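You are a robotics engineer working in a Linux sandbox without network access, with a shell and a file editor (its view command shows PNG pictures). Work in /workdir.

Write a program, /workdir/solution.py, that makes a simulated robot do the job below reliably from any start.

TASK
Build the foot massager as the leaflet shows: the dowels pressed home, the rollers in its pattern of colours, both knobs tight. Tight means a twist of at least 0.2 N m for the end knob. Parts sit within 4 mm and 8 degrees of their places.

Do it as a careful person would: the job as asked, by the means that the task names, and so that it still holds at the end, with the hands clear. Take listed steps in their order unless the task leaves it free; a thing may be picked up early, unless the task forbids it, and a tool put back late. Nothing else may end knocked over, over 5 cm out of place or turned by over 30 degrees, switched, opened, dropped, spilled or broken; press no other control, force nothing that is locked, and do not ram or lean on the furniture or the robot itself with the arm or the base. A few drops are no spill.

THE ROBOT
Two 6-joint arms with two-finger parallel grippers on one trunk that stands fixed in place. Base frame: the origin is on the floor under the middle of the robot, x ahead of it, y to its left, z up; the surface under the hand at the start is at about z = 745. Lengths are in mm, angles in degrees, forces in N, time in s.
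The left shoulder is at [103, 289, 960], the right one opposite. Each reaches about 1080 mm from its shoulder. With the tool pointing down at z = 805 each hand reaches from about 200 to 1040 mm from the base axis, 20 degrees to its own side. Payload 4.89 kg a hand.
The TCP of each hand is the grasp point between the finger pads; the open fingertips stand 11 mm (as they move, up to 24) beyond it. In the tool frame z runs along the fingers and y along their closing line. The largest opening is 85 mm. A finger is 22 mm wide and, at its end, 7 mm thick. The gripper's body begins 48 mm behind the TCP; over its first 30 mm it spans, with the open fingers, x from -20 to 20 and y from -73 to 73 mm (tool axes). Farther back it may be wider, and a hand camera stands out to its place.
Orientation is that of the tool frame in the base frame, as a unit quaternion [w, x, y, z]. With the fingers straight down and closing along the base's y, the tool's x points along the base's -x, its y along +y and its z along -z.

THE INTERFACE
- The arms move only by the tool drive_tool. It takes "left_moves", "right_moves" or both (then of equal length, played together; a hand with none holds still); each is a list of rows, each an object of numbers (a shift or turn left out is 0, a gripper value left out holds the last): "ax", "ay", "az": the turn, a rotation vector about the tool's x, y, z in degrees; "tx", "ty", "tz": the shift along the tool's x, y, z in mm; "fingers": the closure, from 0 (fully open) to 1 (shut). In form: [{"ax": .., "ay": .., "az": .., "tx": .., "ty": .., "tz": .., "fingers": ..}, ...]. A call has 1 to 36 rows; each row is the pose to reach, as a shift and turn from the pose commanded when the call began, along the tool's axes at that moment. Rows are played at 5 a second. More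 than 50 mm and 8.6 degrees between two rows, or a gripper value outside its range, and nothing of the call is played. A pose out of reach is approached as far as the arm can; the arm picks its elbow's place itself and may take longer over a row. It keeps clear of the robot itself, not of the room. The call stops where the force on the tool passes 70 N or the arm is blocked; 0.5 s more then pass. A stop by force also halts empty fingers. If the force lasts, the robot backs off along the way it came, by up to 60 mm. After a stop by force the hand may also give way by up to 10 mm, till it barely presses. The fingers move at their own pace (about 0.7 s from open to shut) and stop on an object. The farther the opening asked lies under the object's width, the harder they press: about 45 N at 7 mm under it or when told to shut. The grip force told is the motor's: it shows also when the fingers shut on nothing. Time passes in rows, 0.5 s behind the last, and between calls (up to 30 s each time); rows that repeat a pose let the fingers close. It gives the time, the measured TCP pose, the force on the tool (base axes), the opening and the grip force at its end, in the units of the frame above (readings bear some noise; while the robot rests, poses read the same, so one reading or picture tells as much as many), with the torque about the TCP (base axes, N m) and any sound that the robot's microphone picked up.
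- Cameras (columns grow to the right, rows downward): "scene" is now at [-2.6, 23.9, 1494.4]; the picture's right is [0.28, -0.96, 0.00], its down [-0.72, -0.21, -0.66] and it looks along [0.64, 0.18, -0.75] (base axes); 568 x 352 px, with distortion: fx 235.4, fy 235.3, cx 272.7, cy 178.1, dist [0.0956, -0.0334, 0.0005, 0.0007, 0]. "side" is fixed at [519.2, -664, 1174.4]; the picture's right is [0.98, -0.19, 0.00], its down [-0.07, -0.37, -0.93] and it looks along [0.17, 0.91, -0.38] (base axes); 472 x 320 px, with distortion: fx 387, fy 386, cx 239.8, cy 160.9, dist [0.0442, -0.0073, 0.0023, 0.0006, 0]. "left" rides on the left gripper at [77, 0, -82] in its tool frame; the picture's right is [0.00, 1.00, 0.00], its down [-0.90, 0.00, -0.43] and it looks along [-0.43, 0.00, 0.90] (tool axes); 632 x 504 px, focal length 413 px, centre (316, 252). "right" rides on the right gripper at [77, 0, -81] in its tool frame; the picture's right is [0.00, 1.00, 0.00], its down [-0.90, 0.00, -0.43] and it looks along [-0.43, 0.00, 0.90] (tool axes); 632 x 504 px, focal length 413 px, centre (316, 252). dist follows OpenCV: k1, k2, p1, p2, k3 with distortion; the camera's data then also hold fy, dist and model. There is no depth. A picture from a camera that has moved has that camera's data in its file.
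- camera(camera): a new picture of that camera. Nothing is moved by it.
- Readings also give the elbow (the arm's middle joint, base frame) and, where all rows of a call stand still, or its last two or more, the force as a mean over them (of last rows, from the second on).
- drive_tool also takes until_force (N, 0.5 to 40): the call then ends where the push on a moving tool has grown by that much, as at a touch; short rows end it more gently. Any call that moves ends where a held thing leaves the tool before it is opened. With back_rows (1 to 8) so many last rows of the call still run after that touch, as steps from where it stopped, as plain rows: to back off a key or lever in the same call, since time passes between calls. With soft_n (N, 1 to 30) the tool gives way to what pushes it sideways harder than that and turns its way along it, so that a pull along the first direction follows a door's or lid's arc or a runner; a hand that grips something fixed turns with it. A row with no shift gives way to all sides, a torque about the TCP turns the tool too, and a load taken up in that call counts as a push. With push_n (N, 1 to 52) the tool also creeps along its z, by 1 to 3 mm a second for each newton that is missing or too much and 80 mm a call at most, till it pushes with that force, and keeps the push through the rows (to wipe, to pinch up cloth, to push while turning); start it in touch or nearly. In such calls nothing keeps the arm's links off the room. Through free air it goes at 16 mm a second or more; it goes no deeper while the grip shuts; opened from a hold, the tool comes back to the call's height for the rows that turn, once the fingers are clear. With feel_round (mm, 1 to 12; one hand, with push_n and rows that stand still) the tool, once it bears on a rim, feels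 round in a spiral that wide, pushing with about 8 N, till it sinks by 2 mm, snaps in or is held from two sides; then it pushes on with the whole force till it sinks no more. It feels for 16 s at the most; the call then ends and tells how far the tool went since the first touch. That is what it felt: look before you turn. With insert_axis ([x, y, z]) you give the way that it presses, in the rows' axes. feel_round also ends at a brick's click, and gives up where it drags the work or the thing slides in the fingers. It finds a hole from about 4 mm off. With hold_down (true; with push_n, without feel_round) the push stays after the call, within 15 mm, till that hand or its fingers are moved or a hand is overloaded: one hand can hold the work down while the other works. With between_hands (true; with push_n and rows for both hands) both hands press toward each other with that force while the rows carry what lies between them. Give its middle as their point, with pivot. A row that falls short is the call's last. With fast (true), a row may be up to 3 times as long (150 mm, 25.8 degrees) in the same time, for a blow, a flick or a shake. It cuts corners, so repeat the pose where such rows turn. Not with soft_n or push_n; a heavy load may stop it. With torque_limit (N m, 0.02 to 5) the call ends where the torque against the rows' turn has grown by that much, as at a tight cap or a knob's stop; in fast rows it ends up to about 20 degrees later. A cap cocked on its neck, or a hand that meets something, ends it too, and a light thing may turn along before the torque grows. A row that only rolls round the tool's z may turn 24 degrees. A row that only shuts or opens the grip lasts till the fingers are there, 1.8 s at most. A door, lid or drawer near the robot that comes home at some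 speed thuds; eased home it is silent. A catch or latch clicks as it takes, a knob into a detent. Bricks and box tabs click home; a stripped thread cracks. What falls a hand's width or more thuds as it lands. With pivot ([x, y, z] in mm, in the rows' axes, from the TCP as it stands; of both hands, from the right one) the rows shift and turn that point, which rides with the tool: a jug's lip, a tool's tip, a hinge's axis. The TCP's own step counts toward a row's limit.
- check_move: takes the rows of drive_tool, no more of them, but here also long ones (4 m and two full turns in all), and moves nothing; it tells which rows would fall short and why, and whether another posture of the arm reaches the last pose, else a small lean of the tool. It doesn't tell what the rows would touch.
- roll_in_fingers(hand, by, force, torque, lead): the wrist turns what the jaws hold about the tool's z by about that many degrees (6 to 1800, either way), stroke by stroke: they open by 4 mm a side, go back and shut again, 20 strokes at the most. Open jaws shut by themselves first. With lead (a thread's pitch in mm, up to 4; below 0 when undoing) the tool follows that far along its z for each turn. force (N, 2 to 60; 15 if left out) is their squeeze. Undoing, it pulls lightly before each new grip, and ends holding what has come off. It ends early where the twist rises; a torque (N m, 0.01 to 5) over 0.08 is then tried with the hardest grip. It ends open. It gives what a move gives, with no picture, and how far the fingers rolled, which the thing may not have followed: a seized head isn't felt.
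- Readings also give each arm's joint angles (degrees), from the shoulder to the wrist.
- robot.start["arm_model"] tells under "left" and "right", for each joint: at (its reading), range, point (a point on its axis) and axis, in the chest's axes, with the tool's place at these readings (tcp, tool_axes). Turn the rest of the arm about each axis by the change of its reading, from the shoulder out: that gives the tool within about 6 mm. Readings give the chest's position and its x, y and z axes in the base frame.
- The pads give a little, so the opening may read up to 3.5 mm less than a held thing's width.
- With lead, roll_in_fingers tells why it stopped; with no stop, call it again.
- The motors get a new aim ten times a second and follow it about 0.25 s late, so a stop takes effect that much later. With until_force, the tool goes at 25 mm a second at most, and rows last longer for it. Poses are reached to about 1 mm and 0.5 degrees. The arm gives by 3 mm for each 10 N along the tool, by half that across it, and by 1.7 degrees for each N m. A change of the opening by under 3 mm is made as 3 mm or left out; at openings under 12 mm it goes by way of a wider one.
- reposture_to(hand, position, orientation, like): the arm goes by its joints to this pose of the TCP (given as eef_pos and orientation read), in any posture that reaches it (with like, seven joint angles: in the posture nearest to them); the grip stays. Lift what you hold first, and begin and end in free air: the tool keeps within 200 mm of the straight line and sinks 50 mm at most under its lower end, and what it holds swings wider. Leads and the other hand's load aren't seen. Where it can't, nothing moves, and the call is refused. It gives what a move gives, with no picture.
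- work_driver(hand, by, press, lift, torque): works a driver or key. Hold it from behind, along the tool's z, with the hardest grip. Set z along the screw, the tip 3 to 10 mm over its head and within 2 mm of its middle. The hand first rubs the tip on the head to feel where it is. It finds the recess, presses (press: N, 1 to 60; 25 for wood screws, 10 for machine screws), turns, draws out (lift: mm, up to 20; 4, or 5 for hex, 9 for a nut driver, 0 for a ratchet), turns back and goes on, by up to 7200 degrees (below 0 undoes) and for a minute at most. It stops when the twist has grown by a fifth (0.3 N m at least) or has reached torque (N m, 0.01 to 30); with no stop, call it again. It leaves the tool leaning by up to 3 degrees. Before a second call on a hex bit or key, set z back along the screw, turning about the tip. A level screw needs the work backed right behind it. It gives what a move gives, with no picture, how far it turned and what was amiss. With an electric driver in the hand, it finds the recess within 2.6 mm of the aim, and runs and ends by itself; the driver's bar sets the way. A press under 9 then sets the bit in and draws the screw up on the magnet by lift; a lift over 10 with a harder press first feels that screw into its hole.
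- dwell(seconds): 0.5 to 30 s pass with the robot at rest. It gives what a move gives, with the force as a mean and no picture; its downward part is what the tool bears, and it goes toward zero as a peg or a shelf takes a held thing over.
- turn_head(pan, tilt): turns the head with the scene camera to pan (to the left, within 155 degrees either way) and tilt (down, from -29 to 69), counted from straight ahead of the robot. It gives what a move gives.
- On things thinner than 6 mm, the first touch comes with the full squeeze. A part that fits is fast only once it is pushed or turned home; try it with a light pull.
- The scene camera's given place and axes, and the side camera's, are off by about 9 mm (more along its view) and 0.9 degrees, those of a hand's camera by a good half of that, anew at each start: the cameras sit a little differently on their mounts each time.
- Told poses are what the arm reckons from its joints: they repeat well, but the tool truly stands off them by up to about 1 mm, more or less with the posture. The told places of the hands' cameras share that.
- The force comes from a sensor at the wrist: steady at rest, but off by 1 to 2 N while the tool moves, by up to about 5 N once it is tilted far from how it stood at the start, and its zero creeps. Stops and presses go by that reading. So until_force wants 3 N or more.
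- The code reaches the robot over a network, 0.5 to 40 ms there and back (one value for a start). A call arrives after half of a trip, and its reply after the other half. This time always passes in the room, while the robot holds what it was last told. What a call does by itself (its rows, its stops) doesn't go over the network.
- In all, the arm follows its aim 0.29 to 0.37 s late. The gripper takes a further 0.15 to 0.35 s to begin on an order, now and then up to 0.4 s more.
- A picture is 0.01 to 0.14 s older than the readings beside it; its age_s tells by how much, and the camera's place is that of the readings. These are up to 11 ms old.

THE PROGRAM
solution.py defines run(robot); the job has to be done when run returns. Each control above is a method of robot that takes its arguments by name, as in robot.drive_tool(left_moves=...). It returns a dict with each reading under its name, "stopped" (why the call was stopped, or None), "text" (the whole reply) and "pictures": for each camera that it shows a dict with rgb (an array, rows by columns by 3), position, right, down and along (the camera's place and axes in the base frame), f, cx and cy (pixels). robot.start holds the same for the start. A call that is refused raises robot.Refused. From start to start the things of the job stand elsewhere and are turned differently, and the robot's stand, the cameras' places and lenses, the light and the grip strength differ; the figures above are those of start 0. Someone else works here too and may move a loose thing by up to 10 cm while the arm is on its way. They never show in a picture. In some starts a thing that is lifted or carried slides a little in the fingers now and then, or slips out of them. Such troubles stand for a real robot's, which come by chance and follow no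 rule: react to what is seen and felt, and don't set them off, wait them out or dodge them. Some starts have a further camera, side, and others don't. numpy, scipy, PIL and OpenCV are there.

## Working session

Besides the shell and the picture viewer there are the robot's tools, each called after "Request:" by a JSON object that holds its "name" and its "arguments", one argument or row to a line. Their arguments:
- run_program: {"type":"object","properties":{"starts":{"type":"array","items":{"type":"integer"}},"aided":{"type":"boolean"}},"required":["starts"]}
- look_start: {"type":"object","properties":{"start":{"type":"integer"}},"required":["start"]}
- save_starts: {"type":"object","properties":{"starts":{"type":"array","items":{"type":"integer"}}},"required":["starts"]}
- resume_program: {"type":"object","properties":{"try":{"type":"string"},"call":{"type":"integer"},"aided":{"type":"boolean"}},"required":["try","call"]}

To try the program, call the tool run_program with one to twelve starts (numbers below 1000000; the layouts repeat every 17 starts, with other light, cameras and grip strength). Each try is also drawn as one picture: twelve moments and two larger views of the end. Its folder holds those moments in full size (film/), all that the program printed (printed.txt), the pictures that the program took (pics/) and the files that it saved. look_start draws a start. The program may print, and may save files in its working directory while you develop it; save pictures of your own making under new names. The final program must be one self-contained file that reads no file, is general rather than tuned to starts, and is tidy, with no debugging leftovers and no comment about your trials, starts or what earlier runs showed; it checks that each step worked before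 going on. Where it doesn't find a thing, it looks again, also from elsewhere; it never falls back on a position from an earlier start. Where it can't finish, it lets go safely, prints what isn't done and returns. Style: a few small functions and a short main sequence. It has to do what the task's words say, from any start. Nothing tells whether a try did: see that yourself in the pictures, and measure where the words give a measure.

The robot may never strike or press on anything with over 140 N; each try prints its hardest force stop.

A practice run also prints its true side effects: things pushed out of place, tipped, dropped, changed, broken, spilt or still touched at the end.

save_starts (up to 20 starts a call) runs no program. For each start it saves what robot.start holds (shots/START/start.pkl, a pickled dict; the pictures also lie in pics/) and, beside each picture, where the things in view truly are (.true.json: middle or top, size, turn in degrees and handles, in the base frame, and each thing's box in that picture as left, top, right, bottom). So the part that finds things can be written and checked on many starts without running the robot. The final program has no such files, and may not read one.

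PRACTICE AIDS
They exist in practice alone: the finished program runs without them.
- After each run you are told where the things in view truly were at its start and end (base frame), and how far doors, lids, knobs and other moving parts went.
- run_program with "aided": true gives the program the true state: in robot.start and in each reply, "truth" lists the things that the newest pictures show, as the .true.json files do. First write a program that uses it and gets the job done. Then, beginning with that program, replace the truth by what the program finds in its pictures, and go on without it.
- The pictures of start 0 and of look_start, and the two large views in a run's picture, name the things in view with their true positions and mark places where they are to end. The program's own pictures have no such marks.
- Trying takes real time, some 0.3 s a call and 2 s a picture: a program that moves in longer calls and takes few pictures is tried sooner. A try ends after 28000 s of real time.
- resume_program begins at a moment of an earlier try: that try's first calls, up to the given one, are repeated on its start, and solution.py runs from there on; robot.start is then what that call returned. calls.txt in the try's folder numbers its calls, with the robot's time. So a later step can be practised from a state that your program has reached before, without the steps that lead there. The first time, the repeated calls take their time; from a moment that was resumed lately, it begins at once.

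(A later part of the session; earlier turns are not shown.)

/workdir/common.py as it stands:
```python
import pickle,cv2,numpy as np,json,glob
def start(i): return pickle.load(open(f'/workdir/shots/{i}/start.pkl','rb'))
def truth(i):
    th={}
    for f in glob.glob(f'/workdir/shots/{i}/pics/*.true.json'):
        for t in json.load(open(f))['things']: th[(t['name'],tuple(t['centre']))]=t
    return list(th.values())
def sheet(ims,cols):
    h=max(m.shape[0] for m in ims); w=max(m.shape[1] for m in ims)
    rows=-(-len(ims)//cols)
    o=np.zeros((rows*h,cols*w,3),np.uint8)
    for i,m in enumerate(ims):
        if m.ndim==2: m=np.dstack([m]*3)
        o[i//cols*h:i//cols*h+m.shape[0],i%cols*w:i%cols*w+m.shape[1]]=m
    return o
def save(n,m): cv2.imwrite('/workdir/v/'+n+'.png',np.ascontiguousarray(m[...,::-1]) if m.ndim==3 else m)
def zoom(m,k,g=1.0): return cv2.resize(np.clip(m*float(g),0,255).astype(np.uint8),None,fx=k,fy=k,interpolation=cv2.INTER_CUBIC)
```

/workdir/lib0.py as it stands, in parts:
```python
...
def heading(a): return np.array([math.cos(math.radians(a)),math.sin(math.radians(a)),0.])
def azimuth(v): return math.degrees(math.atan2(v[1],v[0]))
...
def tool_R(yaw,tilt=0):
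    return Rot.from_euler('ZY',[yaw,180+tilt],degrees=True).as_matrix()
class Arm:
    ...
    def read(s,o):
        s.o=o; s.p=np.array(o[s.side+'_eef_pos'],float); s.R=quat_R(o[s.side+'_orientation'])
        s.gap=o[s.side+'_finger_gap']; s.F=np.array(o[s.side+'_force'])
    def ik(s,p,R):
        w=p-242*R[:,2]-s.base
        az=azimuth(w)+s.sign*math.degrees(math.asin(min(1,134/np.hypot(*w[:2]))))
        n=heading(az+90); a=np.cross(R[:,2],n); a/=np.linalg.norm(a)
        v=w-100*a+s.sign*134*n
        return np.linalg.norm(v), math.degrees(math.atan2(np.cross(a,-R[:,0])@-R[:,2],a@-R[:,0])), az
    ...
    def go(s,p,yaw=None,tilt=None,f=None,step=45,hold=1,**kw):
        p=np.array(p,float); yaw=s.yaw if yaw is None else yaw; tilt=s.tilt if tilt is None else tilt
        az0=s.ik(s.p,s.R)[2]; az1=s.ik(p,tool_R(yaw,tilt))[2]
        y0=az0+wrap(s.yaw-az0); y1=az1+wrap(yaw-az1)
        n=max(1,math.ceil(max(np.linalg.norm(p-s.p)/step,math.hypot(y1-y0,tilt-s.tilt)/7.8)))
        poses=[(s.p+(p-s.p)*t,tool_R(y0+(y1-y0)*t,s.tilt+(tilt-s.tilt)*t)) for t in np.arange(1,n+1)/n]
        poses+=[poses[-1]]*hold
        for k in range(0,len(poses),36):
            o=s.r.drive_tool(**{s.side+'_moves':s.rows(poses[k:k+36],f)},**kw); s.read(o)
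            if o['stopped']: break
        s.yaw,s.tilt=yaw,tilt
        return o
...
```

```bash
cd /workdir; ls runs; cat runs/*3_start0/log.txt runs/*_start1/log.txt
```

```text
002_start0
003_start0
003_start1
left [ 501.  422. 1090.] () [-0.2  0.3  0. ] None [-18.0, -9.4, 0.0, 106.4, 97.0, 90.0, -18.0] 490 -18.0 18.0
left [ 404.  260. 1110.] (0, 0) [-0.1 -0.   0.4] None [4.4, -18.7, 0.0, 110.2, 91.6, 90.1, 4.4] 468 4.4 -4.4
right [ 559.  -45. 1090.] () [-0.2 -0.4 -0.5] None [24.5, 16.2, 0.0, 79.1, 95.4, 90.0, 24.5] 630 -24.5 24.5
right [ 404. -259. 1110.] (0, 0) [-0.2  0.2 -0.4] None [4.4, -18.8, 0.0, 110.3, 91.7, 89.9, 4.4] 467 -4.3 4.3
left [ 540.  495. 1080.] (0, 0) [ 0.5  0.2 -0.8] None [-24.9, -2.4, 0.0, 101.6, 98.8, 90.0, -24.9] 517 -25.0 24.8
left [ 720.  495. 1080.] (0, 0) [-0.1  0.3  0.4] None [-18.1, 22.1, 0.0, 72.5, 94.6, 90.0, -18.2] 659 -18.3 18.1
left [ 540.  275. 1080.] (0, 0) [ 0.  -0.7 -0.6] None [1.4, -0.5, 0.0, 99.8, 99.5, 90.0, 1.4] 526 1.4 -1.4
left [ 720.  275. 1080.] (0, 0) [ 0.3  0.6 -0.4] None [0.9, 23.8, 0.0, 70.2, 94.0, 90.0, 0.9] 669 0.8 -0.9
left [ 540.   55. 1080.] (0, 0) [ 1.2 -1.   0. ] None [24.5, 13.7, 0.0, 83.8, 97.6, 90.0, 24.9] 608 24.9 -24.5
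left [ 720.   55. 1080.] (0, 0) [-0.2 -0.2 -0.7] None [18.7, 36.1, 0.0, 51.3, 87.4, 90.0, 18.7] 737 18.7 -18.7
left [ 526.  165. 1020.] (0, -10) [0.3 0.3 0.4] None [15.4, 1.8, 0.0, 109.6, 121.1, 92.8, 15.0] 471 15.0 -15.4
left [ 637.  240. 1006.] (-60, 0) [ 0.1 -0.2 -0.4] None [4.5, 16.0, 0.0, 91.9, 107.6, 89.9, -55.3] 569 -55.3 -4.5
left [ 689.  176. 1010.] (-130, 15) [ 0.2 -0.   0.2] None [14.6, 23.4, 0.0, 84.2, 114.5, 103.4, -116.3] 606 -116.4 -14.6
left [ 689.  154. 1010.] (130, 15) [ 0.  -0.3  0.1] None [8.0, 20.4, 0.0, 89.5, 120.8, 79.9, 139.0] 580 139.1 -8.0
left [ 637.   90. 1006.] (60, 0) [-0.7  0.1  0. ] None [18.2, 23.7, 0.0, 81.3, 105.2, 90.1, 78.0] 620 78.1 -18.2
left [ 712.  165. 1008.] (0, 25) [-0.1  0.2 -0.5] None [8.9, 45.3, 0.0, 43.3, 63.8, 86.2, 8.3] 760 8.4 -9.0
left [ 700.  165. 1025.] (0, -25) [1.  0.7 0. ] None [12.3, 18.1, 0.0, 96.1, 138.7, 95.1, 10.7] 546 10.7 -12.2
left [ 701.  166. 1090.] () [-0.5 -0.2  0.3] None [12.2, 15.0, 0.0, 90.1, 129.7, 94.9, 11.4] 578 11.5 -12.2
left [ 404.  260. 1110.] (0, 0) [-0.6 -0.   0.6] None [4.5, -18.7, 0.0, 110.2, 91.4, 90.1, 4.5] 468 4.4 -4.4
right [ 540. -165. 1080.] (0, 0) [ 0.4  0.  -0.1] None [13.7, 5.4, 0.0, 93.5, 98.9, 90.0, 13.7] 560 -13.7 13.7
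right [ 720. -165. 1080.] (0, 0) [-0.3 -0.1 -0.2] None [10.2, 28.5, 0.0, 63.2, 91.7, 90.0, 10.2] 696 -10.2 10.2
right [ 540.   55. 1080.] (0, 0) [ 0.3 -0.3  0.2] None [33.3, 23.7, 0.0, 70.2, 94.0, 90.0, 33.3] 668 -33.2 33.2
right [ 720.   55. 1080.] (0, 0) [-0.1  0.  -0.2] None [26.3, 48.5, 0.0, 29.6, 78.2, 90.0, 26.3] 790 -26.3 26.3
right [ 526.  165. 1020.] (0, -10) [-0.5  0.  -0.1] None [43.4, 32.0, 0.0, 69.0, 108.5, 96.8, 43.1] 673 -43.0 43.4
right [ 689.  176. 1010.] (-130, 15) [0.5 0.1 0. ] None [33.3, 46.3, 0.0, 48.7, 109.2, 85.7, 163.7] 744 -163.6 33.3
right [ 689.  154. 1010.] (130, 15) [-1.1 13.6 -0.9] None [30.3, 67.4, 0.0, 3.2, 65.0, 76.4, 66.5] 817 -66.5 30.2
left [ 473.  -33. 1103.] () [0. 0. 0.] None [35.0, 14.6, 0.0, 79.3, 93.9, 90.0, 35.1] 630 35.0 -35.0
left [ 190.   63. 1110.] (-45, 0) [-0.4 -0.   0.4] None [49.4, -18.6, 0.0, 110.1, 91.4, 90.1, 4.5] 469 4.5 -49.5
right [ 508. -540. 1090.] () [ 0.  -0.2  0. ] None [-31.9, -6.1, 0.0, 103.4, 97.2, 89.9, -32.1] 507 32.1 -31.9
right [ 417. -550. 1110.] (-45, 0) [-0.7  0.1 -0.1] None [-40.6, -19.0, 0.0, 110.5, 91.9, 90.2, 4.5] 466 -4.6 -40.6
left [ 564. -224. 1020.] (-45, -10) [ 0.3 -0.7 -0.6] None [42.4, 40.7, 0.0, 55.4, 106.0, 89.5, -2.5] 724 -2.4 -42.4
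left [ 564. -225. 1090.] () [-0.3  0.   0.7] None [42.4, 40.3, 0.0, 45.7, 96.1, 89.4, -3.0] 753 -2.9 -42.4
left [ 190.   63. 1110.] (-45, 0) [-1.3 -0.2 -0.7] None [49.6, -18.8, 0.0, 110.5, 91.9, 90.0, 4.7] 466 4.6 -49.5
right [ 341. -467. 1080.] (-45, 0) [ 0.2 -0.   0.2] None [-38.0, -34.5, 0.0, 122.7, 88.1, 89.7, 7.0] 393 -7.1 -38.0
right [ 468. -595. 1080.] (-45, 0) [ 0.3 -0.2 -1. ] None [-40.6, -8.5, 0.0, 107.2, 98.4, 90.2, 4.3] 486 -4.4 -40.6
right [ 496. -312. 1080.] (-45, 0) [-0.9  0.8  1. ] None [-3.4, -8.1, 0.0, 106.5, 98.5, 89.9, 41.6] 489 -41.7 -3.4
right [ 624. -439. 1080.] (-45, 0) [ 0.5 -0.  -0.2] None [-15.8, 8.2, 0.0, 90.4, 98.5, 89.7, 29.2] 576 -29.2 -15.8
right [ 652. -156. 1080.] (-45, 0) [-1.2  0.  -1.1] None [12.3, 19.8, 0.0, 76.0, 95.7, 90.6, 57.3] 644 -57.4 12.4
right [ 779. -284. 1080.] (-45, 0) [ 1.2  0.6 -1.3] None [0.1, 32.6, 0.0, 56.9, 89.3, 89.7, 45.1] 719 -45.1 0.1
right [ 564. -224. 1020.] (-45, -10) [-0.6 -0.7 -0.4] None [10.6, 5.3, 0.0, 104.9, 116.1, 98.3, 55.1] 499 -55.0 10.6
right [ 695. -249. 1006.] (-105, 0) [ 0.7 -0.3  0.3] None [3.1, 23.0, 0.0, 82.3, 105.4, 89.6, 108.2] 615 -108.2 3.1
right [ 672. -347. 1010.] (85, 15) [0.3 0.7 1.1] None [0.3, 19.7, 0.0, 87.0, 105.1, 105.2, -84.6] 593 84.6 0.3
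right [ 589. -355. 1006.] (15, 0) [-0.8 -0.7 -1.2] None [-7.7, 6.2, 0.0, 104.2, 110.8, 89.9, -22.7] 503 22.7 -7.7
right [ 696. -356. 1008.] (-45, 25) [ 0.7 -0.1  0.1] None [-11.5, 30.6, 0.0, 68.4, 77.6, 76.6, 31.1] 676 -31.1 -11.5
right [ 687. -347. 1025.] (-45, -25) [-0.7  0.7  0.2] None [1.1, 14.0, 0.0, 99.9, 131.9, 107.4, 43.1] 527 -43.2 1.1
right [ 686. -346. 1090.] () [-0.1  0.2 -0.5] None [1.1, 11.1, 0.0, 93.5, 122.6, 107.4, 43.1] 561 -43.1 1.1
right [ 417. -550. 1110.] (-45, 0) [-0.7  1.2  1.6] None [-40.3, -19.0, 0.0, 110.3, 91.6, 90.3, 4.7] 468 -4.6 -40.4
```

```bash
cd /workdir; python3 - <<'EOF'
s=open('lib0.py').read()
s=s.replace("""        n=max(1,math.ceil(max(np.linalg.norm(p-s.p)/step,math.hypot(y1-y0,tilt-s.tilt)/7.8)))
        poses=[(s.p+(p-s.p)*t,tool_R(y0+(y1-y0)*t,s.tilt+(tilt-s.tilt)*t)) for t in np.arange(1,n+1)/n]
""","""        n=max(1,math.ceil(max(np.linalg.norm(p-s.p)/step,math.hypot(y1-y0,tilt-s.tilt)/7.5)))
        poses=[(s.p+(p-s.p)*t,tool_R(y0+(y1-y0)*t,s.tilt+(tilt-s.tilt)*t)) for t in np.arange(1,n+1)/n]
        for q,R in poses[:-1]:
            while s.ik(q,R)[0]>802: q-=heading(azimuth(q-s.base))
""").replace("step=45","step=40")
open('lib0.py','w').write(s)
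EOF
cat lib0.py exp1.py > solution.py
```

```text
(no output)
```

Request:
{"name": "run_program", "arguments": {
  "starts": [0,2,3,4,5,6,7,8,9,10,11,12],
  "aided": true
}}

```text
start 0: the program ran to its end; ended at 78 s after 51 calls; force stops 0; side effects: none; picture: runs/004_start0/film.png
truly, at the start (base frame, mm): massager frame middle [680.0, 165.0, 827.0], turned -90.0 degrees; ribbed roller middle [554.0, 96.0, 765.0], turned -57.0 degrees; ribbed roller middle [883.0, 184.0, 765.0], turned -158.0 degrees; ribbed roller middle [618.0, -5.0, 765.0], turned -3.0 degrees; brown studded roller middle [608.0, 498.0, 760.0], turned -134.0 degrees; red studded roller middle [513.0, 244.0, 760.0], turned 142.0 degrees; brown studded roller middle [592.0, -176.0, 760.0], turned 179.0 degrees; red studded roller middle [895.0, -115.0, 760.0], turned 80.0 degrees; red studded roller middle [588.0, 334.0, 760.0], turned 95.0 degrees; brown studded roller middle [639.0, -114.0, 760.0], turned 4.0 degrees; red studded roller middle [552.0, -93.0, 760.0], turned -72.0 degrees; brown studded roller middle [788.0, 448.0, 760.0], turned -118.0 degrees; ribbed roller middle [675.0, 421.0, 765.0], turned -11.0 degrees; ribbed roller middle [705.0, -34.0, 765.0], turned -117.0 degrees; ribbed roller middle [751.0, 176.0, 765.0], turned -105.0 degrees; side rail middle [815.0, 245.0, 753.0], turned -90.0 degrees
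truly, at the end (base frame, mm): massager frame middle [680.0, 165.0, 827.0], turned -90.0 degrees; ribbed roller middle [554.0, 96.0, 765.0], turned -57.0 degrees; ribbed roller middle [883.0, 184.0, 765.0], turned -158.0 degrees; ribbed roller middle [618.0, -5.0, 765.0], turned -3.0 degrees; brown studded roller middle [608.0, 498.0, 760.0], turned -134.0 degrees; red studded roller middle [513.0, 244.0, 760.0], turned 142.0 degrees; brown studded roller middle [592.0, -176.0, 760.0], turned 179.0 degrees; red studded roller middle [895.0, -115.0, 760.0], turned 80.0 degrees; red studded roller middle [588.0, 334.0, 760.0], turned 95.0 degrees; brown studded roller middle [639.0, -114.0, 760.0], turned 4.0 degrees; red studded roller middle [552.0, -93.0, 760.0], turned -72.0 degrees; brown studded roller middle [788.0, 448.0, 760.0], turned -118.0 degrees; ribbed roller middle [675.0, 421.0, 765.0], turned -11.0 degrees; ribbed roller middle [705.0, -34.0, 765.0], turned -117.0 degrees; ribbed roller middle [751.0, 176.0, 765.0], turned -105.0 degrees; side rail middle [815.0, 245.0, 753.0], turned -90.0 degrees

start 2: the program ran to its end; ended at 58 s after 39 calls; force stops 0; side effects: none; picture: runs/004_start2/film.png
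truly, at the start (base frame, mm): massager frame middle [781.0, 204.0, 827.0], turned -89.0 degrees; ribbed roller middle [659.0, 349.0, 765.0], turned 117.0 degrees; ribbed roller middle [715.0, 603.0, 765.0], turned -2.0 degrees; ribbed roller middle [843.0, -49.0, 765.0], turned -134.0 degrees; brown studded roller middle [714.0, 540.0, 760.0], turned 81.0 degrees; red studded roller middle [828.0, 435.0, 760.0], turned 114.0 degrees; brown studded roller middle [928.0, 125.0, 760.0], turned -41.0 degrees; red studded roller middle [709.0, 4.0, 760.0], turned 168.0 degrees; red studded roller middle [755.0, 414.0, 760.0], turned -148.0 degrees; brown studded roller middle [730.0, -142.0, 760.0], turned -152.0 degrees; red studded roller middle [673.0, 200.0, 760.0], turned 44.0 degrees; brown studded roller middle [632.0, 460.0, 760.0], turned -13.0 degrees; ribbed roller middle [829.0, 529.0, 765.0], turned 136.0 degrees; ribbed roller middle [674.0, 136.0, 765.0], turned -178.0 degrees; ribbed roller middle [638.0, 13.0, 765.0], turned 98.0 degrees; side rail middle [908.0, 282.0, 753.0], turned 59.0 degrees
truly, at the end (base frame, mm): massager frame middle [781.0, 204.0, 827.0], turned -89.0 degrees; ribbed roller middle [659.0, 349.0, 765.0], turned 117.0 degrees; ribbed roller middle [715.0, 603.0, 765.0], turned -2.0 degrees; ribbed roller middle [843.0, -49.0, 765.0], turned -134.0 degrees; brown studded roller middle [714.0, 540.0, 760.0], turned 81.0 degrees; red studded roller middle [828.0, 435.0, 760.0], turned 114.0 degrees; brown studded roller middle [928.0, 125.0, 760.0], turned -41.0 degrees; red studded roller middle [709.0, 4.0, 760.0], turned 168.0 degrees; red studded roller middle [755.0, 414.0, 760.0], turned -148.0 degrees; brown studded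 roller middle [730.0, -142.0, 760.0], turned -152.0 degrees; red studded roller middle [673.0, 200.0, 760.0], turned 44.0 degrees; brown studded roller middle [632.0, 460.0, 760.0], turned -13.0 degrees; ribbed roller middle [829.0, 529.0, 765.0], turned 136.0 degrees; ribbed roller middle [674.0, 136.0, 765.0], turned -178.0 degrees; ribbed roller middle [638.0, 13.0, 765.0], turned 98.0 degrees; side rail middle [908.0, 282.0, 753.0], turned 59.0 degrees

start 3: the program ran to its end; ended at 66 s after 43 calls; force stops 0; side effects: none; picture: runs/004_start3/film.png
truly, at the start (base frame, mm): massager frame middle [755.0, 146.0, 827.0], turned -93.0 degrees; ribbed roller middle [766.0, 306.0, 765.0], turned -163.0 degrees; ribbed roller middle [846.0, 282.0, 765.0], turned -105.0 degrees; ribbed roller middle [725.0, -32.0, 765.0], turned -123.0 degrees; brown studded roller middle [759.0, 399.0, 760.0], turned 57.0 degrees; red studded roller middle [628.0, -36.0, 760.0], turned 74.0 degrees; brown studded roller middle [938.0, -15.0, 760.0], turned -18.0 degrees; red studded roller middle [645.0, -124.0, 760.0], turned 105.0 degrees; red studded roller middle [985.0, 150.0, 760.0], turned -100.0 degrees; brown studded roller middle [789.0, -155.0, 760.0], turned 162.0 degrees; red studded roller middle [723.0, -129.0, 760.0], turned -152.0 degrees; brown studded roller middle [743.0, 522.0, 760.0], turned -55.0 degrees; ribbed roller middle [687.0, 314.0, 765.0], turned -45.0 degrees; ribbed roller middle [660.0, 242.0, 765.0], turned 114.0 degrees; ribbed roller middle [797.0, -6.0, 765.0], turned -180.0 degrees; side rail middle [915.0, 195.0, 753.0], turned -90.0 degrees
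truly, at the end (base frame, mm): massager frame middle [755.0, 146.0, 827.0], turned -93.0 degrees; ribbed roller middle [766.0, 306.0, 765.0], turned -163.0 degrees; ribbed roller middle [846.0, 282.0, 765.0], turned -105.0 degrees; ribbed roller middle [725.0, -32.0, 765.0], turned -123.0 degrees; brown studded roller middle [759.0, 399.0, 760.0], turned 57.0 degrees; red studded roller middle [628.0, -36.0, 760.0], turned 74.0 degrees; brown studded roller middle [938.0, -15.0, 760.0], turned -18.0 degrees; red studded roller middle [645.0, -124.0, 760.0], turned 105.0 degrees; red studded roller middle [985.0, 150.0, 760.0], turned -100.0 degrees; brown studded roller middle [789.0, -155.0, 760.0], turned 162.0 degrees; red studded roller middle [723.0, -129.0, 760.0], turned -152.0 degrees; brown studded roller middle [743.0, 522.0, 760.0], turned -55.0 degrees; ribbed roller middle [687.0, 314.0, 765.0], turned -45.0 degrees; ribbed roller middle [660.0, 242.0, 765.0], turned 114.0 degrees; ribbed roller middle [797.0, -6.0, 765.0], turned -180.0 degrees; side rail middle [915.0, 195.0, 753.0], turned -90.0 degrees

start 4: the program ran to its end; ended at 67 s after 43 calls; force stops 0; side effects: none; picture: runs/004_start4/film.png
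truly, at the start (base frame, mm): massager frame middle [780.0, 115.0, 827.0], turned -90.0 degrees; ribbed roller middle [694.0, 307.0, 765.0], turned 61.0 degrees; ribbed roller middle [816.0, 391.0, 765.0], turned -178.0 degrees; ribbed roller middle [875.0, 49.0, 765.0], turned -178.0 degrees; brown studded roller middle [791.0, 472.0, 760.0], turned -125.0 degrees; red studded roller middle [845.0, 110.0, 760.0], turned -98.0 degrees; brown studded roller middle [637.0, -88.0, 760.0], turned -99.0 degrees; red studded roller middle [955.0, -129.0, 760.0], turned -25.0 degrees; red studded roller middle [686.0, 83.0, 760.0], turned -72.0 degrees; brown studded roller middle [887.0, -22.0, 760.0], turned -114.0 degrees; red studded roller middle [633.0, 177.0, 760.0], turned 147.0 degrees; brown studded roller middle [704.0, 175.0, 760.0], turned -96.0 degrees; ribbed roller middle [898.0, 370.0, 765.0], turned 66.0 degrees; ribbed roller middle [725.0, -142.0, 765.0], turned 160.0 degrees; ribbed roller middle [780.0, 277.0, 765.0], turned -72.0 degrees; side rail middle [920.0, 196.0, 753.0], turned -90.0 degrees
truly, at the end (base frame, mm): massager frame middle [780.0, 115.0, 827.0], turned -90.0 degrees; ribbed roller middle [694.0, 307.0, 765.0], turned 61.0 degrees; ribbed roller middle [816.0, 391.0, 765.0], turned -178.0 degrees; ribbed roller middle [875.0, 49.0, 765.0], turned -178.0 degrees; brown studded roller middle [791.0, 472.0, 760.0], turned -125.0 degrees; red studded roller middle [845.0, 110.0, 760.0], turned -98.0 degrees; brown studded roller middle [637.0, -88.0, 760.0], turned -99.0 degrees; red studded roller middle [955.0, -129.0, 760.0], turned -25.0 degrees; red studded roller middle [686.0, 83.0, 760.0], turned -72.0 degrees;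 brown studded roller middle [887.0, -22.0, 760.0], turned -114.0 degrees; red studded roller middle [633.0, 177.0, 760.0], turned 147.0 degrees; brown studded roller middle [704.0, 175.0, 760.0], turned -96.0 degrees; ribbed roller middle [898.0, 370.0, 765.0], turned 66.0 degrees; ribbed roller middle [725.0, -142.0, 765.0], turned 160.0 degrees; ribbed roller middle [780.0, 277.0, 765.0], turned -72.0 degrees; side rail middle [920.0, 196.0, 753.0], turned -90.0 degrees

start 5: the program ran to its end; ended at 72 s after 47 calls; force stops 0; side effects: none; picture: runs/004_start5/film.png
truly, at the start (base frame, mm): massager frame middle [716.0, 205.0, 827.0], turned -91.0 degrees; ribbed roller middle [677.0, 419.0, 765.0], turned -65.0 degrees; ribbed roller middle [949.0, 462.0, 765.0], turned 104.0 degrees; ribbed roller middle [581.0, 166.0, 765.0], turned 100.0 degrees; brown studded roller middle [586.0, 342.0, 760.0], turned 149.0 degrees; red studded roller middle [662.0, 541.0, 760.0], turned -30.0 degrees; brown studded roller middle [606.0, -112.0, 760.0], turned 77.0 degrees; red studded roller middle [881.0, -85.0, 760.0], turned -27.0 degrees; red studded roller middle [643.0, 124.0, 760.0], turned 97.0 degrees; brown studded roller middle [834.0, -171.0, 760.0], turned 117.0 degrees; red studded roller middle [683.0, -115.0, 760.0], turned -131.0 degrees; brown studded roller middle [576.0, -37.0, 760.0], turned -2.0 degrees; ribbed roller middle [863.0, 403.0, 765.0], turned 13.0 degrees; ribbed roller middle [652.0, 43.0, 765.0], turned 18.0 degrees; ribbed roller middle [996.0, -114.0, 765.0], turned 52.0 degrees; side rail middle [879.0, 137.0, 753.0], turned -102.0 degrees
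truly, at the end (base frame, mm): massager frame middle [716.0, 205.0, 827.0], turned -91.0 degrees; ribbed roller middle [677.0, 419.0, 765.0], turned -65.0 degrees; ribbed roller middle [949.0, 462.0, 765.0], turned 104.0 degrees; ribbed roller middle [581.0, 166.0, 765.0], turned 100.0 degrees; brown studded roller middle [586.0, 342.0, 760.0], turned 149.0 degrees; red studded roller middle [662.0, 541.0, 760.0], turned -30.0 degrees; brown studded roller middle [606.0, -112.0, 760.0], turned 77.0 degrees; red studded roller middle [881.0, -85.0, 760.0], turned -27.0 degrees; red studded roller middle [643.0, 124.0, 760.0], turned 97.0 degrees; brown studded roller middle [834.0, -171.0, 760.0], turned 117.0 degrees; red studded roller middle [683.0, -115.0, 760.0], turned -131.0 degrees; brown studded roller middle [576.0, -37.0, 760.0], turned -2.0 degrees; ribbed roller middle [863.0, 403.0, 765.0], turned 13.0 degrees; ribbed roller middle [652.0, 43.0, 765.0], turned 18.0 degrees; ribbed roller middle [996.0, -114.0, 765.0], turned 52.0 degrees; side rail middle [879.0, 137.0, 753.0], turned -102.0 degrees

start 6: the program ran to its end; ended at 55 s after 39 calls; force stops 0; side effects: none; picture: runs/004_start6/film.png
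truly, at the start (base frame, mm): massager frame middle [797.0, 170.0, 827.0], turned -79.0 degrees; ribbed roller middle [666.0, 396.0, 765.0], turned 161.0 degrees; ribbed roller middle [891.0, 96.0, 765.0], turned -89.0 degrees; ribbed roller middle [609.0, -89.0, 765.0], turned -21.0 degrees; brown studded roller middle [857.0, 486.0, 760.0], turned -128.0 degrees; red studded roller middle [707.0, 294.0, 760.0], turned 111.0 degrees; brown studded roller middle [727.0, -157.0, 760.0], turned -173.0 degrees; red studded roller middle [753.0, -6.0, 760.0], turned -161.0 degrees; red studded roller middle [729.0, 497.0, 760.0], turned 140.0 degrees; brown studded roller middle [928.0, -152.0, 760.0], turned -180.0 degrees; red studded roller middle [818.0, -110.0, 760.0], turned 34.0 degrees; brown studded roller middle [657.0, 99.0, 760.0], turned -158.0 degrees; ribbed roller middle [929.0, 378.0, 765.0], turned -95.0 degrees; ribbed roller middle [821.0, -32.0, 765.0], turned -159.0 degrees; ribbed roller middle [648.0, -189.0, 765.0], turned 42.0 degrees; side rail middle [963.0, 181.0, 753.0], turned 90.0 degrees
truly, at the end (base frame, mm): massager frame middle [797.0, 170.0, 827.0], turned -79.0 degrees; ribbed roller middle [666.0, 396.0, 765.0], turned 161.0 degrees; ribbed roller middle [891.0, 96.0, 765.0], turned -89.0 degrees; ribbed roller middle [609.0, -89.0, 765.0], turned -21.0 degrees; brown studded roller middle [857.0, 486.0, 760.0], turned -128.0 degrees; red studded roller middle [707.0, 294.0, 760.0], turned 111.0 degrees; brown studded roller middle [727.0, -157.0, 760.0], turned -173.0 degrees; red studded roller middle [753.0, -6.0, 760.0], turned -161.0 degrees; red studded roller middle [729.0, 497.0, 760.0], turned 140.0 degrees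; brown studded roller middle [928.0, -152.0, 760.0], turned -180.0 degrees; red studded roller middle [818.0, -110.0, 760.0], turned 34.0 degrees; brown studded roller middle [657.0, 99.0, 760.0], turned -158.0 degrees; ribbed roller middle [929.0, 378.0, 765.0], turned -95.0 degrees; ribbed roller middle [821.0, -32.0, 765.0], turned -159.0 degrees; ribbed roller middle [648.0, -189.0, 765.0], turned 42.0 degrees; side rail middle [963.0, 181.0, 753.0], turned 90.0 degrees

start 7: the program ran to its end; ended at 66 s after 43 calls; force stops 0; side effects: none; picture: runs/004_start7/film.png
truly, at the start (base frame, mm): massager frame middle [766.0, 89.0, 827.0], turned -98.0 degrees; ribbed roller middle [894.0, 254.0, 765.0], turned 168.0 degrees; ribbed roller middle [953.0, 339.0, 765.0], turned -158.0 degrees; ribbed roller middle [989.0, -200.0, 765.0], turned 30.0 degrees; brown studded roller middle [810.0, 273.0, 760.0], turned -42.0 degrees; red studded roller middle [831.0, 389.0, 760.0], turned -146.0 degrees; brown studded roller middle [662.0, -173.0, 760.0], turned 27.0 degrees; red studded roller middle [730.0, -132.0, 760.0], turned 170.0 degrees; red studded roller middle [724.0, 484.0, 760.0], turned 159.0 degrees; brown studded roller middle [758.0, -268.0, 760.0], turned 150.0 degrees; red studded roller middle [675.0, 29.0, 760.0], turned -150.0 degrees; brown studded roller middle [670.0, 249.0, 760.0], turned -10.0 degrees; ribbed roller middle [732.0, 337.0, 765.0], turned -131.0 degrees; ribbed roller middle [847.0, -73.0, 765.0], turned -163.0 degrees; ribbed roller middle [662.0, 178.0, 765.0], turned -22.0 degrees; side rail middle [886.0, 97.0, 753.0], turned 82.0 degrees
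truly, at the end (base frame, mm): massager frame middle [766.0, 89.0, 827.0], turned -98.0 degrees; ribbed roller middle [894.0, 254.0, 765.0], turned 168.0 degrees; ribbed roller middle [953.0, 339.0, 765.0], turned -158.0 degrees; ribbed roller middle [989.0, -200.0, 765.0], turned 30.0 degrees; brown studded roller middle [810.0, 273.0, 760.0], turned -42.0 degrees; red studded roller middle [831.0, 389.0, 760.0], turned -146.0 degrees; brown studded roller middle [662.0, -173.0, 760.0], turned 27.0 degrees; red studded roller middle [730.0, -132.0, 760.0], turned 170.0 degrees; red studded roller middle [724.0, 484.0, 760.0], turned 159.0 degrees; brown studded roller middle [758.0, -268.0, 760.0], turned 150.0 degrees; red studded roller middle [675.0, 29.0, 760.0], turned -150.0 degrees; brown studded roller middle [670.0, 249.0, 760.0], turned -10.0 degrees; ribbed roller middle [732.0, 337.0, 765.0], turned -131.0 degrees; ribbed roller middle [847.0, -73.0, 765.0], turned -163.0 degrees; ribbed roller middle [662.0, 178.0, 765.0], turned -22.0 degrees; side rail middle [886.0, 97.0, 753.0], turned 82.0 degrees

start 8: the program ran to its end; ended at 74 s after 47 calls; force stops 0; side effects: none; picture: runs/004_start8/film.png
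truly, at the start (base frame, mm): massager frame middle [730.0, 115.0, 827.0], turned -90.0 degrees; ribbed roller middle [653.0, 351.0, 765.0], turned 33.0 degrees; ribbed roller middle [658.0, 103.0, 765.0], turned 97.0 degrees; ribbed roller middle [726.0, -158.0, 765.0], turned 13.0 degrees; brown studded roller middle [569.0, 121.0, 760.0], turned 28.0 degrees; red studded roller middle [723.0, 363.0, 760.0], turned 152.0 degrees; brown studded roller middle [809.0, -258.0, 760.0], turned 99.0 degrees; red studded roller middle [649.0, -208.0, 760.0], turned -14.0 degrees; red studded roller middle [880.0, 60.0, 760.0], turned -84.0 degrees; brown studded roller middle [778.0, -72.0, 760.0], turned -59.0 degrees; red studded roller middle [656.0, 18.0, 760.0], turned -111.0 degrees; brown studded roller middle [616.0, 219.0, 760.0], turned -110.0 degrees; ribbed roller middle [687.0, 277.0, 765.0], turned 40.0 degrees; ribbed roller middle [624.0, -63.0, 765.0], turned 48.0 degrees; ribbed roller middle [583.0, 47.0, 765.0], turned 103.0 degrees; side rail middle [853.0, 277.0, 753.0], turned -106.0 degrees
truly, at the end (base frame, mm): massager frame middle [730.0, 115.0, 827.0], turned -90.0 degrees; ribbed roller middle [653.0, 351.0, 765.0], turned 33.0 degrees; ribbed roller middle [658.0, 103.0, 765.0], turned 97.0 degrees; ribbed roller middle [726.0, -158.0, 765.0], turned 13.0 degrees; brown studded roller middle [569.0, 121.0, 760.0], turned 28.0 degrees; red studded roller middle [723.0, 363.0, 760.0], turned 152.0 degrees; brown studded roller middle [809.0, -258.0, 760.0], turned 99.0 degrees; red studded roller middle [649.0, -208.0, 760.0], turned -14.0 degrees; red studded roller middle [880.0, 60.0, 760.0], turned -84.0 degrees; brown studded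 roller middle [778.0, -72.0, 760.0], turned -59.0 degrees; red studded roller middle [656.0, 18.0, 760.0], turned -111.0 degrees; brown studded roller middle [616.0, 219.0, 760.0], turned -110.0 degrees; ribbed roller middle [687.0, 277.0, 765.0], turned 40.0 degrees; ribbed roller middle [624.0, -63.0, 765.0], turned 48.0 degrees; ribbed roller middle [583.0, 47.0, 765.0], turned 103.0 degrees; side rail middle [853.0, 277.0, 753.0], turned -106.0 degrees

start 9: the program crashed; ended at 58 s after 46 calls; force stops 0; side effects: none; picture: runs/004_start9/film.png
truly, at the start (base frame, mm): massager frame middle [619.0, 179.0, 827.0], turned -92.0 degrees; ribbed roller middle [663.0, 476.0, 765.0], turned -124.0 degrees; ribbed roller middle [575.0, 495.0, 765.0], turned 174.0 degrees; ribbed roller middle [621.0, -167.0, 765.0], turned 1.0 degrees; brown studded roller middle [533.0, 387.0, 760.0], turned 101.0 degrees; red studded roller middle [463.0, 182.0, 760.0], turned -150.0 degrees; brown studded roller middle [643.0, -16.0, 760.0], turned -114.0 degrees; red studded roller middle [518.0, -131.0, 760.0], turned 14.0 degrees; red studded roller middle [727.0, 412.0, 760.0], turned -11.0 degrees; brown studded roller middle [670.0, -95.0, 760.0], turned 110.0 degrees; red studded roller middle [493.0, -23.0, 760.0], turned 88.0 degrees; brown studded roller middle [628.0, 355.0, 760.0], turned 32.0 degrees; ribbed roller middle [537.0, 141.0, 765.0], turned 113.0 degrees; ribbed roller middle [730.0, -224.0, 765.0], turned 136.0 degrees; ribbed roller middle [513.0, 55.0, 765.0], turned 57.0 degrees; side rail middle [775.0, 207.0, 753.0], turned 74.0 degrees
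truly, at the end (base frame, mm): massager frame middle [619.0, 179.0, 827.0], turned -92.0 degrees; ribbed roller middle [663.0, 476.0, 765.0], turned -124.0 degrees; ribbed roller middle [575.0, 495.0, 765.0], turned 174.0 degrees; ribbed roller middle [621.0, -167.0, 765.0], turned 1.0 degrees; brown studded roller middle [533.0, 387.0, 760.0], turned 101.0 degrees; red studded roller middle [463.0, 182.0, 760.0], turned -150.0 degrees; brown studded roller middle [643.0, -16.0, 760.0], turned -114.0 degrees; red studded roller middle [518.0, -131.0, 760.0], turned 14.0 degrees; red studded roller middle [727.0, 412.0, 760.0], turned -11.0 degrees; brown studded roller middle [670.0, -95.0, 760.0], turned 110.0 degrees; red studded roller middle [493.0, -23.0, 760.0], turned 88.0 degrees; brown studded roller middle [628.0, 355.0, 760.0], turned 32.0 degrees; ribbed roller middle [537.0, 141.0, 765.0], turned 113.0 degrees; ribbed roller middle [730.0, -224.0, 765.0], turned 136.0 degrees; ribbed roller middle [513.0, 55.0, 765.0], turned 57.0 degrees; side rail middle [775.0, 207.0, 753.0], turned 74.0 degrees
Traceback (most recent call last):
  File "solution.py", line 79, in run
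    go(a,p,ah+yaw,tilt); shots.append(dict(a.snap(),tag='calib'))
    ~~^^^^^^^^^^^^^^^^^
  File "solution.py", line 64, in go
    o=a.go(p,*k); d,roll,az=a.ik(a.p,a.R)
  File "solution.py", line 46, in go
    o=s.r.drive_tool(**{s.side+'_moves':s.rows(poses[k:k+36],f)},**kw); s.read(o)
Refused: row 1 steps farther than a row can; nothing moved

start 10: the program ran to its end; ended at 71 s after 47 calls; force stops 0; side effects: none; picture: runs/004_start10/film.png
truly, at the start (base frame, mm): massager frame middle [730.0, 115.0, 827.0], turned -90.0 degrees; ribbed roller middle [632.0, 81.0, 765.0], turned -121.0 degrees; ribbed roller middle [621.0, 430.0, 765.0], turned -157.0 degrees; ribbed roller middle [800.0, 34.0, 765.0], turned -104.0 degrees; brown studded roller middle [768.0, 333.0, 760.0], turned -19.0 degrees; red studded roller middle [801.0, 251.0, 760.0], turned -25.0 degrees; brown studded roller middle [647.0, -1.0, 760.0], turned -51.0 degrees; red studded roller middle [749.0, -72.0, 760.0], turned 27.0 degrees; red studded roller middle [799.0, 109.0, 760.0], turned -49.0 degrees; brown studded roller middle [602.0, -88.0, 760.0], turned 40.0 degrees; red studded roller middle [715.0, -245.0, 760.0], turned -151.0 degrees; brown studded roller middle [906.0, 336.0, 760.0], turned -45.0 degrees; ribbed roller middle [595.0, 290.0, 765.0], turned 75.0 degrees; ribbed roller middle [725.0, -143.0, 765.0], turned -12.0 degrees; ribbed roller middle [1011.0, -182.0, 765.0], turned -95.0 degrees; side rail middle [901.0, 90.0, 753.0], turned -107.0 degrees
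truly, at the end (base frame, mm): massager frame middle [730.0, 115.0, 827.0], turned -90.0 degrees; ribbed roller middle [632.0, 81.0, 765.0], turned -121.0 degrees; ribbed roller middle [621.0, 430.0, 765.0], turned -157.0 degrees; ribbed roller middle [800.0, 34.0, 765.0], turned -104.0 degrees; brown studded roller middle [768.0, 333.0, 760.0], turned -19.0 degrees; red studded roller middle [801.0, 251.0, 760.0], turned -25.0 degrees; brown studded roller middle [647.0, -1.0, 760.0], turned -51.0 degrees; red studded roller middle [749.0, -72.0, 760.0], turned 27.0 degrees; red studded roller middle [799.0, 109.0, 760.0], turned -49.0 degrees; brown studded roller middle [602.0, -88.0, 760.0], turned 40.0 degrees; red studded roller middle [715.0, -245.0, 760.0], turned -151.0 degrees; brown studded roller middle [906.0, 336.0, 760.0], turned -45.0 degrees; ribbed roller middle [595.0, 290.0, 765.0], turned 75.0 degrees; ribbed roller middle [725.0, -143.0, 765.0], turned -12.0 degrees; ribbed roller middle [1011.0, -182.0, 765.0], turned -95.0 degrees; side rail middle [901.0, 90.0, 753.0], turned -107.0 degrees

start 11: the program ran to its end; ended at 71 s after 47 calls; force stops 0; side effects: none; picture: runs/004_start11/film.png
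truly, at the start (base frame, mm): massager frame middle [691.0, 225.0, 827.0], turned -92.0 degrees; ribbed roller middle [546.0, 188.0, 765.0], turned -88.0 degrees; ribbed roller middle [649.0, 440.0, 765.0], turned 124.0 degrees; ribbed roller middle [653.0, 31.0, 765.0], turned 178.0 degrees; brown studded roller middle [801.0, 555.0, 760.0], turned -51.0 degrees; red studded roller middle [731.0, 567.0, 760.0], turned -105.0 degrees; brown studded roller middle [515.0, 29.0, 760.0], turned 106.0 degrees; red studded roller middle [937.0, -83.0, 760.0], turned 62.0 degrees; red studded roller middle [618.0, 340.0, 760.0], turned 121.0 degrees; brown studded roller middle [757.0, 39.0, 760.0], turned -9.0 degrees; red studded roller middle [590.0, 35.0, 760.0], turned 14.0 degrees; brown studded roller middle [856.0, 112.0, 760.0], turned 72.0 degrees; ribbed roller middle [765.0, 216.0, 765.0], turned 136.0 degrees; ribbed roller middle [555.0, 123.0, 765.0], turned 98.0 degrees; ribbed roller middle [577.0, -85.0, 765.0], turned 91.0 degrees; side rail middle [841.0, 301.0, 753.0], turned -90.0 degrees
truly, at the end (base frame, mm): massager frame middle [691.0, 225.0, 827.0], turned -92.0 degrees; ribbed roller middle [546.0, 188.0, 765.0], turned -88.0 degrees; ribbed roller middle [649.0, 440.0, 765.0], turned 124.0 degrees; ribbed roller middle [653.0, 31.0, 765.0], turned 178.0 degrees; brown studded roller middle [801.0, 555.0, 760.0], turned -51.0 degrees; red studded roller middle [731.0, 567.0, 760.0], turned -105.0 degrees; brown studded roller middle [515.0, 29.0, 760.0], turned 106.0 degrees; red studded roller middle [937.0, -83.0, 760.0], turned 62.0 degrees; red studded roller middle [618.0, 340.0, 760.0], turned 121.0 degrees; brown studded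 roller middle [757.0, 39.0, 760.0], turned -9.0 degrees; red studded roller middle [590.0, 35.0, 760.0], turned 14.0 degrees; brown studded roller middle [856.0, 112.0, 760.0], turned 72.0 degrees; ribbed roller middle [765.0, 216.0, 765.0], turned 136.0 degrees; ribbed roller middle [555.0, 123.0, 765.0], turned 98.0 degrees; ribbed roller middle [577.0, -85.0, 765.0], turned 91.0 degrees; side rail middle [841.0, 301.0, 753.0], turned -90.0 degrees

start 12: the program ran to its end; ended at 72 s after 47 calls; force stops 0; side effects: none; picture: runs/004_start12/film.png
truly, at the start (base frame, mm): massager frame middle [717.0, 131.0, 827.0], turned 100.0 degrees; ribbed roller middle [663.0, 306.0, 765.0], turned -21.0 degrees; ribbed roller middle [617.0, 100.0, 765.0], turned -138.0 degrees; ribbed roller middle [982.0, 84.0, 765.0], turned -82.0 degrees; brown studded roller middle [845.0, 252.0, 760.0], turned -94.0 degrees; red studded roller middle [655.0, 486.0, 760.0], turned 140.0 degrees; brown studded roller middle [887.0, -93.0, 760.0], turned -141.0 degrees; red studded roller middle [839.0, -27.0, 760.0], turned -86.0 degrees; red studded roller middle [789.0, 358.0, 760.0], turned -13.0 degrees; brown studded roller middle [805.0, -260.0, 760.0], turned -97.0 degrees; red studded roller middle [718.0, -220.0, 760.0], turned -5.0 degrees; brown studded roller middle [786.0, 466.0, 760.0], turned -8.0 degrees; ribbed roller middle [895.0, 468.0, 765.0], turned 42.0 degrees; ribbed roller middle [707.0, -92.0, 765.0], turned -33.0 degrees; ribbed roller middle [1021.0, -178.0, 765.0], turned 38.0 degrees; side rail middle [915.0, 195.0, 753.0], turned -90.0 degrees
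truly, at the end (base frame, mm): massager frame middle [717.0, 131.0, 827.0], turned 100.0 degrees; ribbed roller middle [663.0, 306.0, 765.0], turned -21.0 degrees; ribbed roller middle [617.0, 100.0, 765.0], turned -138.0 degrees; ribbed roller middle [982.0, 84.0, 765.0], turned -82.0 degrees; brown studded roller middle [845.0, 252.0, 760.0], turned -94.0 degrees; red studded roller middle [655.0, 486.0, 760.0], turned 140.0 degrees; brown studded roller middle [887.0, -93.0, 760.0], turned -141.0 degrees; red studded roller middle [839.0, -27.0, 760.0], turned -86.0 degrees; red studded roller middle [789.0, 358.0, 760.0], turned -13.0 degrees; brown studded roller middle [805.0, -260.0, 760.0], turned -97.0 degrees; red studded roller middle [718.0, -220.0, 760.0], turned -5.0 degrees; brown studded roller middle [786.0, 466.0, 760.0], turned -8.0 degrees; ribbed roller middle [895.0, 468.0, 765.0], turned 42.0 degrees; ribbed roller middle [707.0, -92.0, 765.0], turned -33.0 degrees; ribbed roller middle [1021.0, -178.0, 765.0], turned 38.0 degrees; side rail middle [915.0, 195.0, 753.0], turned -90.0 degrees
```

```bash
cd /workdir; tail -3 runs/004_start9/log.txt; cat >> common.py <<'EOF'
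def data(i):
    f=sorted(glob.glob(f'/workdir/runs/00[345]_start{i}/shots.pkl'))
    return pickle.load(open(f[-1],'rb')) if f else None
HAVE=[0,1,2,3,4,5,6,7,8,10,11,12]
EOF
python3 -c "
from common import *
ims=[]
for i in HAVE:
    p=[s for s in data(i) if s['tag']=='leaflet'][0]
    ims.append(zoom(p['rgb'][::-1,::-1][20:280,130:510],1.25,1.2))
save('a',sheet(ims,4))
"
```

```text
right [ 659.   69. 1080.] (0, 0) [ 0.4 -1.2  0.6] None [29.2, 39.6, 0.0, 45.2, 84.8, 90.1, 29.2] 754 -29.2 29.2
right [ 479.  289. 1080.] (0, 0) [ 33.6 -37.2   1. ] None [45.3, 45.5, 0.0, 35.3, 82.1, 86.0, 43.2] 779 -43.2 45.3
right [ 465.  179. 1020.] (0, -10) [46.7 71.9 61.2] None [45.2, 45.4, 0.0, 35.6, 82.1, 85.8, 43.2] 778 -43.2 45.2
```

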